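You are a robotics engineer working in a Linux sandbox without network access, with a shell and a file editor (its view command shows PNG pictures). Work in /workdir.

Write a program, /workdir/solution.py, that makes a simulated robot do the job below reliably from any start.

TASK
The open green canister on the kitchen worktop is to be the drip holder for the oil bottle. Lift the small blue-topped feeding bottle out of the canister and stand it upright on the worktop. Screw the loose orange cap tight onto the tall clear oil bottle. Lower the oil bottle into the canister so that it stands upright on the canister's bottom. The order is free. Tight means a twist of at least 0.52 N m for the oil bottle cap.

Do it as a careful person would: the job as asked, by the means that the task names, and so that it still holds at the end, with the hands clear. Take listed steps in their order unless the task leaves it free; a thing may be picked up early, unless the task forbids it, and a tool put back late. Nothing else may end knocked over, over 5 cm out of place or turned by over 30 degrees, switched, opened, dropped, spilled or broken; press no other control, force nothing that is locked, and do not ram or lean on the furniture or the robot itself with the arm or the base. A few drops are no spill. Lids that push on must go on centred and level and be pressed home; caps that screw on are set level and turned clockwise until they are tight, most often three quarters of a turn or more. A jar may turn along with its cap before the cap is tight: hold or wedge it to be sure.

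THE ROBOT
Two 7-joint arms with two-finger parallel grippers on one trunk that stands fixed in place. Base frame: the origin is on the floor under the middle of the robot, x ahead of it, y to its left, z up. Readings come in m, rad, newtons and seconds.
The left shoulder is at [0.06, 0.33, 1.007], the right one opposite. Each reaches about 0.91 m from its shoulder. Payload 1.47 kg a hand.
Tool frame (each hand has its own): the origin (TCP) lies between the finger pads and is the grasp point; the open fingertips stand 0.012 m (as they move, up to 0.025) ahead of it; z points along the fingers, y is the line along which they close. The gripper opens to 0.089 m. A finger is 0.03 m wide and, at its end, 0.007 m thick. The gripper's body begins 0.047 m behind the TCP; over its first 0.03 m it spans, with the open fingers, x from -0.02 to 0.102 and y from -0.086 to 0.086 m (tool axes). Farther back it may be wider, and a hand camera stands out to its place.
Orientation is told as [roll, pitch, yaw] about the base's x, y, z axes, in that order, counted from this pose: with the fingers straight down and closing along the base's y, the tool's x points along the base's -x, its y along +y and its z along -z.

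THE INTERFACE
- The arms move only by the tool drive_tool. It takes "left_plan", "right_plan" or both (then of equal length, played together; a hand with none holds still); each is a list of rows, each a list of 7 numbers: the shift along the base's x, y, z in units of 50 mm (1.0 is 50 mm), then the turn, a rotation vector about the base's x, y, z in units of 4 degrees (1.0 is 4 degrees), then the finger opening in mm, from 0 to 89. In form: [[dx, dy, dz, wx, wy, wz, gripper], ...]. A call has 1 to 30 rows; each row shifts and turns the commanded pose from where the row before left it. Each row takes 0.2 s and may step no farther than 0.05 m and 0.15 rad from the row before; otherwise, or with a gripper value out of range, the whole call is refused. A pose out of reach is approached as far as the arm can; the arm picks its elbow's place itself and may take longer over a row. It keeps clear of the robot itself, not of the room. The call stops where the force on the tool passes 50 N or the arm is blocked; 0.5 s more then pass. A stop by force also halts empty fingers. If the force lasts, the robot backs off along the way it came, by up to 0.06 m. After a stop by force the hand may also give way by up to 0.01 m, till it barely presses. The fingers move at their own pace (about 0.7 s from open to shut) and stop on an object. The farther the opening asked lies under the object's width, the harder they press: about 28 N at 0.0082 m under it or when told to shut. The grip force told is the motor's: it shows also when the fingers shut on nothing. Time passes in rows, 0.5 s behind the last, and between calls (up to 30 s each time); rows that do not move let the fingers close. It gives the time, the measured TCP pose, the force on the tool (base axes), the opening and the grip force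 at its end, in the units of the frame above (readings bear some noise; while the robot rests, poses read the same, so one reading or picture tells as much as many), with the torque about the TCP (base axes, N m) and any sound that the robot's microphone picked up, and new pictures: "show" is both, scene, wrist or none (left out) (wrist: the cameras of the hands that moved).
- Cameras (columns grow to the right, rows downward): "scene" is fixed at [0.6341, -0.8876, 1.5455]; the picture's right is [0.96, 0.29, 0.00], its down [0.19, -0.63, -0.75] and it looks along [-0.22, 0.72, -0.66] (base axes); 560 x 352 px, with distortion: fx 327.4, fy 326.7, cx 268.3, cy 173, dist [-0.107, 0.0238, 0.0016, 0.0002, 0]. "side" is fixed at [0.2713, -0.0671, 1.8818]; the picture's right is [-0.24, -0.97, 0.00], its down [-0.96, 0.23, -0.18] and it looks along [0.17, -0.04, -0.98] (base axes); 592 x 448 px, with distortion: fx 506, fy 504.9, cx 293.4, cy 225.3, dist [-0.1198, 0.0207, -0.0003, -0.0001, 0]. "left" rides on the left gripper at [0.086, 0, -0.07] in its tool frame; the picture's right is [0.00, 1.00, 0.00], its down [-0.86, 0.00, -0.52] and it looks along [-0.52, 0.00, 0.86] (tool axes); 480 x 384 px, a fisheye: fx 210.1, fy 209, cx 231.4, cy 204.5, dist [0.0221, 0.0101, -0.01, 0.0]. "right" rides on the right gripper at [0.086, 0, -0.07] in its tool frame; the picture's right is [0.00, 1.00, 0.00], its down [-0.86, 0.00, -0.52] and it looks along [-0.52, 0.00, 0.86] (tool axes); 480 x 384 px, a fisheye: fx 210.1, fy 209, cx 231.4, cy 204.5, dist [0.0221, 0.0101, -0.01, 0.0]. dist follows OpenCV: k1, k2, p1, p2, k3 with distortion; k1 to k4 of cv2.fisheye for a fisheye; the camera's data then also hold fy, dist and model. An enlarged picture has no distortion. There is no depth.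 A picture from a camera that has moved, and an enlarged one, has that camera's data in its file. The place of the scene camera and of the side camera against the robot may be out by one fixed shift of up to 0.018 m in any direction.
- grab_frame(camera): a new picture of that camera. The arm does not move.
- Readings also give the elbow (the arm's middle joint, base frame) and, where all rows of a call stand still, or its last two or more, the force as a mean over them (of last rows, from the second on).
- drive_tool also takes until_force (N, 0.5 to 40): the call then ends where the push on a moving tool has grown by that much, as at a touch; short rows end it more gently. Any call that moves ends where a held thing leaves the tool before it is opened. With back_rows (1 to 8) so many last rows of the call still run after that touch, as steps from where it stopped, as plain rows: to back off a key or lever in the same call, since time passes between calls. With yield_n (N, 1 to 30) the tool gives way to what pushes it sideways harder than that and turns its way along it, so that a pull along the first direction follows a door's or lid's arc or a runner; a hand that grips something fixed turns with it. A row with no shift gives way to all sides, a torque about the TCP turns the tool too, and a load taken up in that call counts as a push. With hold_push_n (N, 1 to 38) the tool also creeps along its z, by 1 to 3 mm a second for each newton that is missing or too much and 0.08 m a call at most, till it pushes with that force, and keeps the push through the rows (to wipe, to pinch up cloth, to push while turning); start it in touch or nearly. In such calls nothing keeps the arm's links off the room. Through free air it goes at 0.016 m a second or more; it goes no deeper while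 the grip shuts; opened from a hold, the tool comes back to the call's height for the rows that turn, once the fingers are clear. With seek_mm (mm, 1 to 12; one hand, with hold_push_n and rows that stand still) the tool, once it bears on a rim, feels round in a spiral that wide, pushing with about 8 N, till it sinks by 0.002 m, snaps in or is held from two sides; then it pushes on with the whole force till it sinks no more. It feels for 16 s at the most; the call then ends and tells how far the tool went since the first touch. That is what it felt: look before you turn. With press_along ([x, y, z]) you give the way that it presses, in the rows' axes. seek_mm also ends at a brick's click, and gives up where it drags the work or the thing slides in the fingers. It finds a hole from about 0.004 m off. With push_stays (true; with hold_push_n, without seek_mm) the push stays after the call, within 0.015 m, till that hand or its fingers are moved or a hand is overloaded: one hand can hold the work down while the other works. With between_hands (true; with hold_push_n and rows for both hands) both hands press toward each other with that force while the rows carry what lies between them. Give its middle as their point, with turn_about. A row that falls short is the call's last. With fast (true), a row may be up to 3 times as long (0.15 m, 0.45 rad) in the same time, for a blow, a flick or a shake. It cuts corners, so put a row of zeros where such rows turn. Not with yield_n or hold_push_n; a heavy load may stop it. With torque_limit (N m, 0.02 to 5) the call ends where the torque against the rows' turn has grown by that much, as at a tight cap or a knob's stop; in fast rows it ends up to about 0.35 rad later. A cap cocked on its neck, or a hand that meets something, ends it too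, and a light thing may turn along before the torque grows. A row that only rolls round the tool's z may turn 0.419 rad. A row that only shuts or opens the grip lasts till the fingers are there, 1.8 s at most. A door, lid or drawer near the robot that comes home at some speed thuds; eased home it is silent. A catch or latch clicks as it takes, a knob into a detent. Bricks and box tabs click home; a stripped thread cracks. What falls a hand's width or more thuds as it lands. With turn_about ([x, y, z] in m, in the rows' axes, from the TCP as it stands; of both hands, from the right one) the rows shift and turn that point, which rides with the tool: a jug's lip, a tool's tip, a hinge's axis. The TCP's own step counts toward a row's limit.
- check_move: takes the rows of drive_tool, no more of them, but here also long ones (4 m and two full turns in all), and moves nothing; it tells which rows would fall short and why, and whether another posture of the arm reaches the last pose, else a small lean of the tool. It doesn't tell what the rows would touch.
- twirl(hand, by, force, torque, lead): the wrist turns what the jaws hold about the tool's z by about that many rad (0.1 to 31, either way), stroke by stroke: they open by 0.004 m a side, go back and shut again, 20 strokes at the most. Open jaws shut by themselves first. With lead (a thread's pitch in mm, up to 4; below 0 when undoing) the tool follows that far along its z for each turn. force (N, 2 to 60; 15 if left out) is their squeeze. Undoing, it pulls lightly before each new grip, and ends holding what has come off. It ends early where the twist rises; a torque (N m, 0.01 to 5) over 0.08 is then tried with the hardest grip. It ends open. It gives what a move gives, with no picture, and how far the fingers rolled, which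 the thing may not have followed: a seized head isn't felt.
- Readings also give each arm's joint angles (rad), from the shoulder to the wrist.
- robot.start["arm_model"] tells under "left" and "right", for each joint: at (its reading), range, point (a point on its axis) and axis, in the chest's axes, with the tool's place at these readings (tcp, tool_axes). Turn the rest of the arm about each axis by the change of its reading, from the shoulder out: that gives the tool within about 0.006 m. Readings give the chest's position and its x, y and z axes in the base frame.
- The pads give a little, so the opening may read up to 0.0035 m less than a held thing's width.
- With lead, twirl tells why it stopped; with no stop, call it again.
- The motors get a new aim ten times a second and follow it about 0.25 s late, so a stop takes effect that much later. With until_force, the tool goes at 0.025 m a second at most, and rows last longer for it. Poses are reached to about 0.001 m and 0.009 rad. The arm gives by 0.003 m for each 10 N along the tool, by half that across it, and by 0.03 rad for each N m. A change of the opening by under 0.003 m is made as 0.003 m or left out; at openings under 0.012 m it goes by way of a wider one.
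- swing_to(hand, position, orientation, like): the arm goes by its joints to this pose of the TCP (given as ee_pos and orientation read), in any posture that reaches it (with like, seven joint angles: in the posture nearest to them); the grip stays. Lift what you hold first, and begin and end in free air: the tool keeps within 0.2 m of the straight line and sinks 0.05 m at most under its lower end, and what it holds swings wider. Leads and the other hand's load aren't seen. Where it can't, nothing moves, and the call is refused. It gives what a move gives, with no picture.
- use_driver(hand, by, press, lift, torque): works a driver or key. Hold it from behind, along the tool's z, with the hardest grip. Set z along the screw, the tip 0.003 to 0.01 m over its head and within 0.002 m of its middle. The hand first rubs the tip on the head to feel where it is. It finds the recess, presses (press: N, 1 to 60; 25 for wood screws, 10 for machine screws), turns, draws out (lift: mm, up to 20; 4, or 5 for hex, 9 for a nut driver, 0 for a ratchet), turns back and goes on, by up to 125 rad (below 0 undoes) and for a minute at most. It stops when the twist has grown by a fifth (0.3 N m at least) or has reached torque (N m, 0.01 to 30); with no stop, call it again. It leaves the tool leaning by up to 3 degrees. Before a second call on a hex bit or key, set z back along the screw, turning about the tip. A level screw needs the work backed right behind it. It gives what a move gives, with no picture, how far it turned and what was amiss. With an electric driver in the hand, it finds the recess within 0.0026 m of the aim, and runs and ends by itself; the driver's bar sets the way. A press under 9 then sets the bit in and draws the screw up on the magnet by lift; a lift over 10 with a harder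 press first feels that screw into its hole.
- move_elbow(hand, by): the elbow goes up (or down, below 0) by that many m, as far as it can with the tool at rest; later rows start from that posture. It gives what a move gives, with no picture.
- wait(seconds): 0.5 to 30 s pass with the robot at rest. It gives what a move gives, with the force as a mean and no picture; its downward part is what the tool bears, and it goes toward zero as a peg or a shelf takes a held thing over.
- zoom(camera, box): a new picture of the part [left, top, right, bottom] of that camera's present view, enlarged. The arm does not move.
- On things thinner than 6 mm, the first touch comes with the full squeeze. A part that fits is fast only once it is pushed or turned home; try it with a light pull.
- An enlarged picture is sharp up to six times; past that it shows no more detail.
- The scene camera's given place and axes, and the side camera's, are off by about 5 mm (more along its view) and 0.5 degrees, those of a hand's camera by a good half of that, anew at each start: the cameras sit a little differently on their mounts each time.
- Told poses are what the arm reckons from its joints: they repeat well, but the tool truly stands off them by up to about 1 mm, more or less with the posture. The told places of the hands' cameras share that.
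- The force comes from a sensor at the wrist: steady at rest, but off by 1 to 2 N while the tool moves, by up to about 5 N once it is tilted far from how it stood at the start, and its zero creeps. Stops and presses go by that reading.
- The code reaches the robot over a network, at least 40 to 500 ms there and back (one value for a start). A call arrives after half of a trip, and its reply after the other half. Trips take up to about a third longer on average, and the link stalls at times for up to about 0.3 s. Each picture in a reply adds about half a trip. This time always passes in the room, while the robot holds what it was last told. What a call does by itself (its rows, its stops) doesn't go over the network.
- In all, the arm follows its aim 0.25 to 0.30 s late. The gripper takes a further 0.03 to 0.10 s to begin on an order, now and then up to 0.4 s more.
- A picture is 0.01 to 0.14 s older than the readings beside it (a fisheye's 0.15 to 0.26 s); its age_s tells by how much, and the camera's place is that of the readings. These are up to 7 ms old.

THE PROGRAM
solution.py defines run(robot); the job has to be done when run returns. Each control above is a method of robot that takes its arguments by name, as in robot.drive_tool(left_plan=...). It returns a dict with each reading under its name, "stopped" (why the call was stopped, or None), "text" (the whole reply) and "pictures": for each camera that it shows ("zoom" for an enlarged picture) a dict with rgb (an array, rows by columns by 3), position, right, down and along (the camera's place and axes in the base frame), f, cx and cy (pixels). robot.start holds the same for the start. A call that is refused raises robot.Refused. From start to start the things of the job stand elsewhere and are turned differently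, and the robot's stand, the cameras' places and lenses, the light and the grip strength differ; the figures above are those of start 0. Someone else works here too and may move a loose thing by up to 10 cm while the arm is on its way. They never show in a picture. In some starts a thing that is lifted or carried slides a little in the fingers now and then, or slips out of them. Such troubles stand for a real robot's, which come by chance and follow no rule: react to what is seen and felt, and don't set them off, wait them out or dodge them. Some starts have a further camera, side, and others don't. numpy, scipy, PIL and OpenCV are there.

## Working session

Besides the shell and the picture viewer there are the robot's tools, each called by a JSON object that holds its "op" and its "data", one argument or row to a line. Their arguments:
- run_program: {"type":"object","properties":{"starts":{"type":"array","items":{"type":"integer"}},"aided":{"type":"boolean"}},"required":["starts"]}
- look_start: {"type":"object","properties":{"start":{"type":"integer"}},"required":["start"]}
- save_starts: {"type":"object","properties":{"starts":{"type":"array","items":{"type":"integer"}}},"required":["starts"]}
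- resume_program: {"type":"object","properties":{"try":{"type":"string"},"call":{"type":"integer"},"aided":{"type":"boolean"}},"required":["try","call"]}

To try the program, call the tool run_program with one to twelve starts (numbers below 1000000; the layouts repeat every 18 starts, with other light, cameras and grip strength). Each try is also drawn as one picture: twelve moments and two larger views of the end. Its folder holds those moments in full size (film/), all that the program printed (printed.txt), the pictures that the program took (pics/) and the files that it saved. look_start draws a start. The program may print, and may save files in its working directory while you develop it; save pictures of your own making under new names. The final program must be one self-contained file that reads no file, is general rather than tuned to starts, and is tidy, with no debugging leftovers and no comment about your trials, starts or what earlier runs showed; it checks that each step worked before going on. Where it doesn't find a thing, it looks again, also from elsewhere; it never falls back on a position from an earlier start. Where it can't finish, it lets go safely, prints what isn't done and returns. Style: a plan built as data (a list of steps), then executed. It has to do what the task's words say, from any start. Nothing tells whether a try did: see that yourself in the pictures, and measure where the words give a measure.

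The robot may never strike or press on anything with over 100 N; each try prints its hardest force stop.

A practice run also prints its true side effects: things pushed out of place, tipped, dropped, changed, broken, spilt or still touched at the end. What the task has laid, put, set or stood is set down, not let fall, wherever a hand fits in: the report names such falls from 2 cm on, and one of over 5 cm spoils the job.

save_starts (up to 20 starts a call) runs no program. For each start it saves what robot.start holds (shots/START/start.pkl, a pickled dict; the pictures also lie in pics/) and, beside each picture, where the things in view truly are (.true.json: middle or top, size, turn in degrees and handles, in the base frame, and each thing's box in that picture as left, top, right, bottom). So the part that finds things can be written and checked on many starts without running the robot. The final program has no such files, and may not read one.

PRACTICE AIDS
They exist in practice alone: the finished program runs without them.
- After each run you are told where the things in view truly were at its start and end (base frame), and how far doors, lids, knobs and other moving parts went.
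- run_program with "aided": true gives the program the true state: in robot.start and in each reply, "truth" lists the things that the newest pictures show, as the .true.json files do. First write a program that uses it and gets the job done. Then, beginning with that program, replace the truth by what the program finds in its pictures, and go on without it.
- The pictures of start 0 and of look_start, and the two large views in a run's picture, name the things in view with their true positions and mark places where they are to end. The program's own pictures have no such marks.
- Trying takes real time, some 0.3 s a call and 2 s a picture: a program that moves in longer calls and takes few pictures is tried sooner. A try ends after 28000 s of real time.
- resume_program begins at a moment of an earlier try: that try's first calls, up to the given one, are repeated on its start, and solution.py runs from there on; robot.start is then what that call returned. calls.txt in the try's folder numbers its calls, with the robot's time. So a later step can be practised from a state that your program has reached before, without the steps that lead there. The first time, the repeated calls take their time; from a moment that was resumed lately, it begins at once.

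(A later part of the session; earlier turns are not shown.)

{"op": "run_program", "data": {
  "starts": [90]
}}

```text
start 90: the program ran to its end; ended at 245 s after 179 calls; force stops 0; side effects: none; picture: runs/046_start90/film.png
truly, at the start (base frame, m): feeding bottle middle [0.59, -0.04, 0.879], turned -90.0 degrees; terrazzo worktop top [0.51, -0.23, 0.8], turned -90.0 degrees; oil bottle middle [0.425, -0.248, 0.899], turned 177.0 degrees; canister middle [0.59, -0.04, 0.871], turned -90.0 degrees
truly, at the end (base frame, m): feeding bottle middle [0.57, -0.364, 0.875], turned -90.0 degrees; terrazzo worktop top [0.51, -0.23, 0.8], turned -90.0 degrees; oil bottle middle [0.589, -0.042, 0.903], turned 175.0 degrees; canister middle [0.59, -0.04, 0.871], turned -90.0 degrees; oil bottle cap middle [0.589, -0.042, 0.996], turned 1.0 degrees; steel fork middle [0.725, 0.0, 0.889], turned -161.0 degrees; soup bowl middle [0.78, 0.07, 1.272], turned -90.0 degrees; rice paddle middle [0.76, -0.01, 0.899], turned 0.0 degrees
Done.
```

{"op": "run_program", "data": {
  "starts": [91,92,93,94,95,96,97,98,99,100,101,102]
}}

```text
start 91: the program ran to its end; ended at 222 s after 187 calls; force stops 0; side effects: none; picture: runs/047_start91/film.png
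truly, at the start (base frame, m): feeding bottle middle [0.69, 0.01, 0.879], turned -90.0 degrees; terrazzo worktop top [0.61, -0.18, 0.8], turned -90.0 degrees; oil bottle middle [0.701, -0.141, 0.899], turned 121.0 degrees; canister middle [0.69, 0.01, 0.871], turned -90.0 degrees
truly, at the end (base frame, m): feeding bottle middle [0.692, -0.301, 0.875], turned -90.0 degrees; terrazzo worktop top [0.61, -0.18, 0.8], turned -90.0 degrees; oil bottle middle [0.694, 0.011, 0.903], turned 150.0 degrees; canister middle [0.69, 0.01, 0.871], turned -90.0 degrees; oil bottle cap middle [0.694, 0.011, 0.996], turned 0.0 degrees
Done.

start 92: the program ran to its end; ended at 277 s after 178 calls; force stops 0; side effects: none; picture: runs/047_start92/film.png
truly, at the start (base frame, m): feeding bottle middle [0.59, 0.01, 0.879], turned -90.0 degrees; terrazzo worktop top [0.51, -0.18, 0.8], turned -90.0 degrees; oil bottle middle [0.395, -0.385, 0.899], turned 81.0 degrees; canister middle [0.59, 0.01, 0.871], turned -90.0 degrees; oil bottle cap middle [0.42, 0.0, 0.81], turned -90.0 degrees; soup bowl middle [0.78, 0.12, 1.272], turned -90.0 degrees; steel fork middle [0.725, 0.05, 0.889], turned -178.0 degrees; drinking glass middle [0.74, 0.27, 1.291], turned -90.0 degrees
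truly, at the end (base frame, m): feeding bottle middle [0.588, -0.367, 0.875], turned -92.0 degrees; terrazzo worktop top [0.51, -0.18, 0.8], turned -90.0 degrees; oil bottle middle [0.591, 0.009, 0.903], turned 76.0 degrees; canister middle [0.59, 0.01, 0.871], turned -90.0 degrees; oil bottle cap middle [0.591, 0.009, 0.996], turned 4.0 degrees; steel fork middle [0.725, 0.05, 0.889], turned -161.0 degrees; soup bowl middle [0.78, 0.12, 1.272], turned -90.0 degrees; rice paddle middle [0.76, 0.04, 0.899], turned 0.0 degrees
truly, parts that move: rice cooker lever slides from 0 (shut) to 18 (open) mm: -0 at the start, -0 to -0 on the way, -0 at the end; rice cooker lid turns from 0 (shut) to 88 (open) degrees: -0 at the start, -0 to -0 on the way, -0 at the end
Done.

start 93: the program ran to its end; ended at 303 s after 179 calls; force stops 0; side effects: none; picture: runs/047_start93/film.png
truly, at the start (base frame, m): feeding bottle middle [0.64, -0.04, 0.879], turned -90.0 degrees; terrazzo worktop top [0.56, -0.23, 0.8], turned -90.0 degrees; oil bottle middle [0.606, -0.272, 0.899], turned 152.0 degrees; canister middle [0.64, -0.04, 0.871], turned -90.0 degrees
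truly, at the end (base frame, m): feeding bottle middle [0.619, -0.363, 0.875], turned -90.0 degrees; terrazzo worktop top [0.56, -0.23, 0.8], turned -90.0 degrees; oil bottle middle [0.648, -0.041, 0.903], turned 166.0 degrees; canister middle [0.642, -0.04, 0.871], turned -91.0 degrees; oil bottle cap middle [0.648, -0.041, 0.996], turned 0.0 degrees
Done.

start 94: the program ran to its end; ended at 222 s after 178 calls; force stops 0; side effects: none; picture: runs/047_start94/film.png
truly, at the start (base frame, m): feeding bottle middle [0.69, -0.04, 0.879], turned -90.0 degrees; terrazzo worktop top [0.61, -0.23, 0.8], turned -90.0 degrees; oil bottle middle [0.612, -0.339, 0.899], turned -167.0 degrees; canister middle [0.69, -0.04, 0.871], turned -90.0 degrees
truly, at the end (base frame, m): feeding bottle middle [0.677, -0.358, 0.875], turned -90.0 degrees; terrazzo worktop top [0.61, -0.23, 0.8], turned -90.0 degrees; oil bottle middle [0.688, -0.044, 0.903], turned -147.0 degrees; canister middle [0.69, -0.04, 0.871], turned -90.0 degrees; oil bottle cap middle [0.688, -0.044, 0.996], turned 0.0 degrees
truly, parts that move: rice cooker lever slides from 0 (shut) to 18 (open) mm: -0 at the start, -0 to -0 on the way, -0 at the end
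Done.

start 95: the program ran to its end; ended at 232 s after 181 calls; force stops 0; side effects: none; picture: runs/047_start95/film.png
truly, at the start (base frame, m): feeding bottle middle [0.64, -0.04, 0.879], turned -90.0 degrees; terrazzo worktop top [0.56, -0.23, 0.8], turned -90.0 degrees; oil bottle middle [0.454, -0.419, 0.899], turned -141.0 degrees; canister middle [0.64, -0.04, 0.871], turned -90.0 degrees
truly, at the end (base frame, m): feeding bottle middle [0.628, -0.356, 0.875], turned -90.0 degrees; terrazzo worktop top [0.56, -0.23, 0.8], turned -90.0 degrees; oil bottle middle [0.641, -0.04, 0.903], turned -140.0 degrees; canister middle [0.64, -0.04, 0.871], turned -90.0 degrees; oil bottle cap middle [0.641, -0.04, 0.996], turned -1.0 degrees
truly, parts that move: rice cooker lever slides from 0 (shut) to 18 (open) mm: -0 at the start, -0 to -0 on the way, -0 at the end; back burner knob turns from 0 (shut) to 160 (open) degrees: 0 at the start, 0 to 0 on the way, 0 at the end
Done.

start 96: the program ran to its end; ended at 269 s after 179 calls; force stops 0; side effects: none; picture: runs/047_start96/film.png
truly, at the start (base frame, m): feeding bottle middle [0.59, -0.04, 0.879], turned -90.0 degrees; terrazzo worktop top [0.51, -0.23, 0.8], turned -90.0 degrees; oil bottle middle [0.366, -0.193, 0.899], turned -139.0 degrees; canister middle [0.59, -0.04, 0.871], turned -90.0 degrees; oil bottle cap middle [0.42, -0.05, 0.81], turned -90.0 degrees
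truly, at the end (base frame, m): feeding bottle middle [0.573, -0.363, 0.875], turned -90.0 degrees; terrazzo worktop top [0.51, -0.23, 0.8], turned -90.0 degrees; oil bottle middle [0.59, -0.037, 0.903], turned -142.0 degrees; canister middle [0.59, -0.04, 0.871], turned -90.0 degrees; oil bottle cap middle [0.59, -0.037, 0.996], turned 3.0 degrees; soup bowl middle [0.78, 0.07, 1.272], turned -90.0 degrees; steel fork middle [0.725, 0.0, 0.889], turned -161.0 degrees; rice paddle middle [0.76, -0.01, 0.899], turned 0.0 degrees; drinking glass middle [0.74, 0.22, 1.291], turned -90.0 degrees
Done.

start 97: the program ran to its end; ended at 271 s after 183 calls; force stops 0; side effects: none; picture: runs/047_start97/film.png
truly, at the start (base frame, m): feeding bottle middle [0.64, -0.04, 0.879], turned -90.0 degrees; terrazzo worktop top [0.56, -0.23, 0.8], turned -90.0 degrees; oil bottle middle [0.474, -0.448, 0.899], turned -104.0 degrees; canister middle [0.64, -0.04, 0.871], turned -90.0 degrees; carrier bag middle [0.8, 0.687, 1.063], turned -90.0 degrees; melamine plate middle [0.838, 0.415, 1.283], turned -90.0 degrees; melamine plate middle [0.838, 0.492, 1.304], turned -89.0 degrees; melamine plate middle [0.838, 0.456, 1.31], turned -90.0 degrees; melamine plate middle [0.838, 0.529, 1.306], turned -89.0 degrees; melamine plate middle [0.838, 0.379, 1.295], turned -89.0 degrees
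truly, at the end (base frame, m): feeding bottle middle [0.618, -0.36, 0.875], turned -90.0 degrees; terrazzo worktop top [0.56, -0.23, 0.8], turned -90.0 degrees; oil bottle middle [0.639, -0.038, 0.903], turned -101.0 degrees; canister middle [0.64, -0.04, 0.871], turned -90.0 degrees; oil bottle cap middle [0.639, -0.038, 0.996], turned -1.0 degrees
truly, parts that move: rice cooker lever slides from 0 (shut) to 18 (open) mm: -0 at the start, -0 to -0 on the way, -0 at the end; back burner knob turns from 0 (shut) to 160 (open) degrees: 0 at the start, 0 to 0 on the way, 0 at the end
Done.

start 98: the program ran to its end; ended at 406 s after 248 calls; force stops 0; side effects: none; picture: runs/047_start98/film.png
truly, at the start (base frame, m): feeding bottle middle [0.64, -0.04, 0.879], turned -90.0 degrees; terrazzo worktop top [0.56, -0.23, 0.8], turned -90.0 degrees; oil bottle middle [0.49, -0.138, 0.899], turned -41.0 degrees; canister middle [0.64, -0.04, 0.871], turned -90.0 degrees; carrier bag middle [0.8, 0.687, 1.063], turned -90.0 degrees
truly, at the end (base frame, m): feeding bottle middle [0.635, -0.358, 0.875], turned -90.0 degrees; terrazzo worktop top [0.56, -0.23, 0.8], turned -90.0 degrees; oil bottle middle [0.641, -0.042, 0.903], turned -28.0 degrees; canister middle [0.64, -0.04, 0.871], turned -90.0 degrees; oil bottle cap middle [0.641, -0.042, 0.996], turned -6.0 degrees
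Setback in 'set the cap on the neck': the cap has slipped out of the fingers.
Done.

start 99: the program ran to its end; ended at 240 s after 181 calls; force stops 0; side effects: none; picture: runs/047_start99/film.png
truly, at the start (base frame, m): feeding bottle middle [0.69, 0.01, 0.879], turned -90.0 degrees; terrazzo worktop top [0.61, -0.18, 0.8], turned -90.0 degrees; oil bottle middle [0.491, -0.172, 0.899], turned 159.0 degrees; canister middle [0.69, 0.01, 0.871], turned -90.0 degrees; oil bottle cap middle [0.52, 0.0, 0.81], turned -90.0 degrees
truly, at the end (base frame, m): feeding bottle middle [0.677, -0.31, 0.875], turned -90.0 degrees; terrazzo worktop top [0.61, -0.18, 0.8], turned -90.0 degrees; oil bottle middle [0.694, 0.011, 0.903], turned 159.0 degrees; canister middle [0.69, 0.01, 0.871], turned -90.0 degrees; oil bottle cap middle [0.694, 0.011, 0.996], turned -8.0 degrees
Done.

start 100: the program ran to its end; ended at 218 s after 178 calls; force stops 0; side effects: none; picture: runs/047_start100/film.png
truly, at the start (base frame, m): feeding bottle middle [0.64, 0.01, 0.879], turned -90.0 degrees; terrazzo worktop top [0.56, -0.18, 0.8], turned -90.0 degrees; oil bottle middle [0.627, -0.161, 0.899], turned -12.0 degrees; canister middle [0.64, 0.01, 0.871], turned -90.0 degrees; oil bottle cap middle [0.47, 0.0, 0.81], turned -90.0 degrees
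truly, at the end (base frame, m): feeding bottle middle [0.62, -0.311, 0.875], turned -90.0 degrees; terrazzo worktop top [0.56, -0.18, 0.8], turned -90.0 degrees; oil bottle middle [0.642, 0.006, 0.903], turned 10.0 degrees; canister middle [0.64, 0.01, 0.871], turned -90.0 degrees; oil bottle cap middle [0.642, 0.006, 0.996], turned 4.0 degrees
Done.

start 101: the program ran to its end; ended at 237 s after 179 calls; force stops 0; side effects: none; picture: runs/047_start101/film.png
truly, at the start (base frame, m): feeding bottle middle [0.69, -0.04, 0.879], turned -90.0 degrees; terrazzo worktop top [0.61, -0.23, 0.8], turned -90.0 degrees; oil bottle middle [0.639, -0.329, 0.899], turned -2.0 degrees; canister middle [0.69, -0.04, 0.871], turned -90.0 degrees; oil bottle cap middle [0.52, -0.05, 0.81], turned -90.0 degrees
truly, at the end (base frame, m): feeding bottle middle [0.677, -0.355, 0.875], turned -90.0 degrees; terrazzo worktop top [0.61, -0.23, 0.8], turned -90.0 degrees; oil bottle middle [0.689, -0.038, 0.903], turned 17.0 degrees; canister middle [0.69, -0.04, 0.871], turned -90.0 degrees; oil bottle cap middle [0.689, -0.038, 0.996], turned -1.0 degrees
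truly, parts that move: rice cooker lever slides from 0 (shut) to 18 (open) mm: -0 at the start, -0 to -0 on the way, -0 at the end
Done.

start 102: the program ran to its end; ended at 245 s after 177 calls; force stops 0; side effects: none; picture: runs/047_start102/film.png
truly, at the start (base frame, m): feeding bottle middle [0.59, -0.04, 0.879], turned -90.0 degrees; terrazzo worktop top [0.51, -0.23, 0.8], turned -90.0 degrees; oil bottle middle [0.471, -0.419, 0.899], turned 116.0 degrees; canister middle [0.59, -0.04, 0.871], turned -90.0 degrees; oil bottle cap middle [0.42, -0.05, 0.81], turned -90.0 degrees
truly, at the end (base frame, m): feeding bottle middle [0.572, -0.368, 0.875], turned -90.0 degrees; terrazzo worktop top [0.51, -0.23, 0.8], turned -90.0 degrees; oil bottle middle [0.59, -0.041, 0.903], turned 126.0 degrees; canister middle [0.59, -0.04, 0.871], turned -90.0 degrees; oil bottle cap middle [0.59, -0.041, 0.996], turned 7.0 degrees; steel fork middle [0.725, 0.0, 0.889], turned -161.0 degrees; soup bowl middle [0.78, 0.07, 1.272], turned -90.0 degrees; rice paddle middle [0.76, -0.01, 0.899], turned 0.0 degrees; drinking glass middle [0.74, 0.22, 1.291], turned -90.0 degrees
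truly, parts that move: rice cooker lever slides from 0 (shut) to 18 (open) mm: -0 at the start, -0 to -0 on the way, -0 at the end; rice cooker lid turns from 0 (shut) to 88 (open) degrees: -0 at the start, -0 to -0 on the way, -0 at the end
Done.
```

View /workdir/runs/047_start98/film.png

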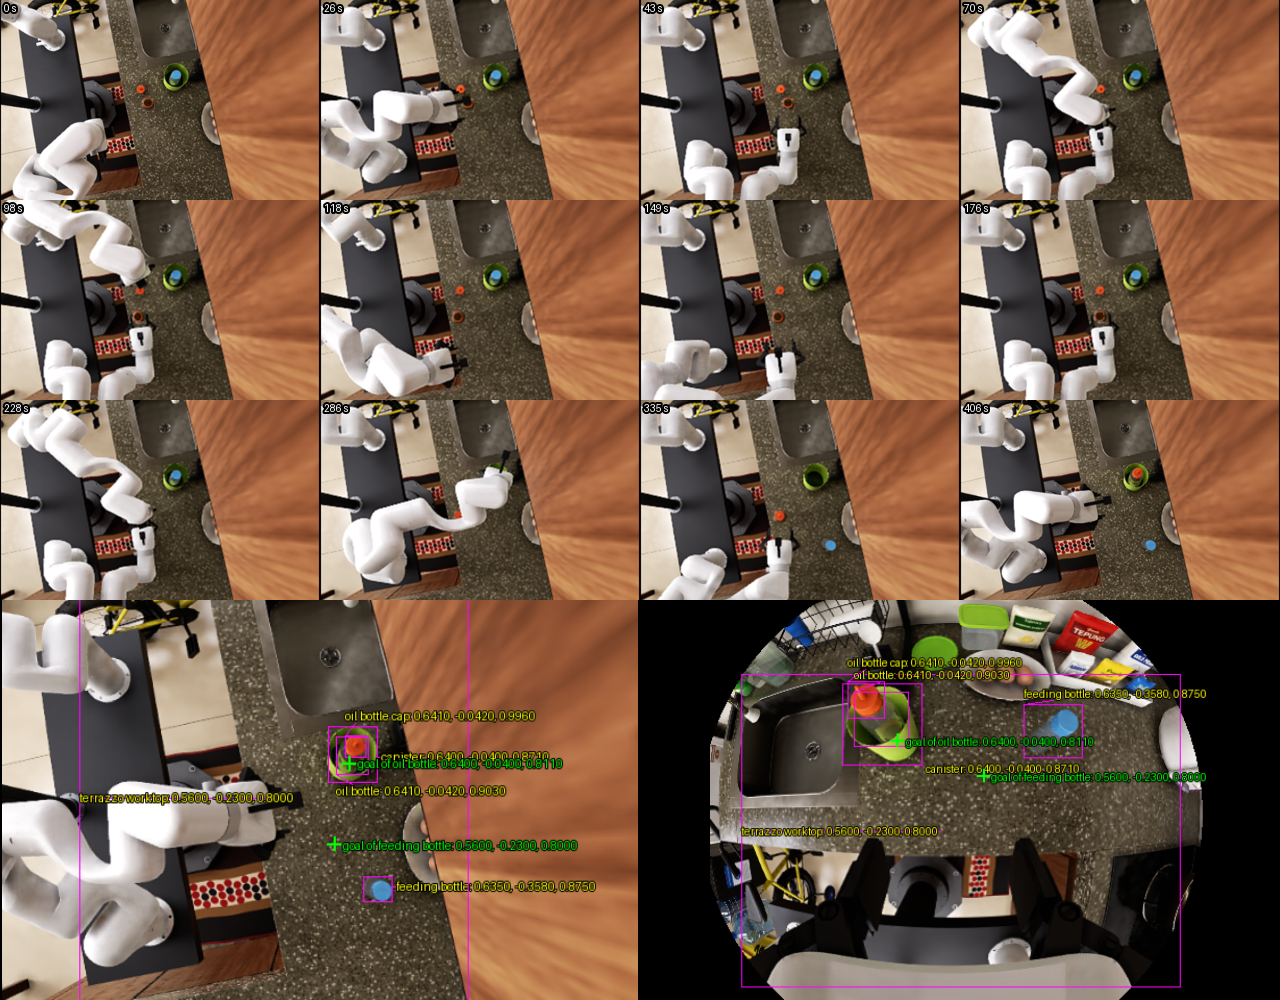

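```bash
cd /workdir && md5sum solution.py runs/046_start90/solution.py runs/047_start102/solution.py && cat runs/04[67]_start*/printed.txt | sort | uniq -c && grep -n "TWIST" solution.py && grep -c "truth\|pickle\|_log" solution.py
```

```text
fe34779013f103e19270aa41edefa1bb  solution.py
fe34779013f103e19270aa41edefa1bb  runs/046_start90/solution.py
fe34779013f103e19270aa41edefa1bb  runs/047_start102/solution.py
     13 Done.
      1 Setback in 'set the cap on the neck': the cap has slipped out of the fingers.
31:TWIST = 0.72
938:            if twist > TWIST:
940:        require(twist > 0.8 * TWIST, f"the cap takes no more than {twist:.2f} N m")
0
```

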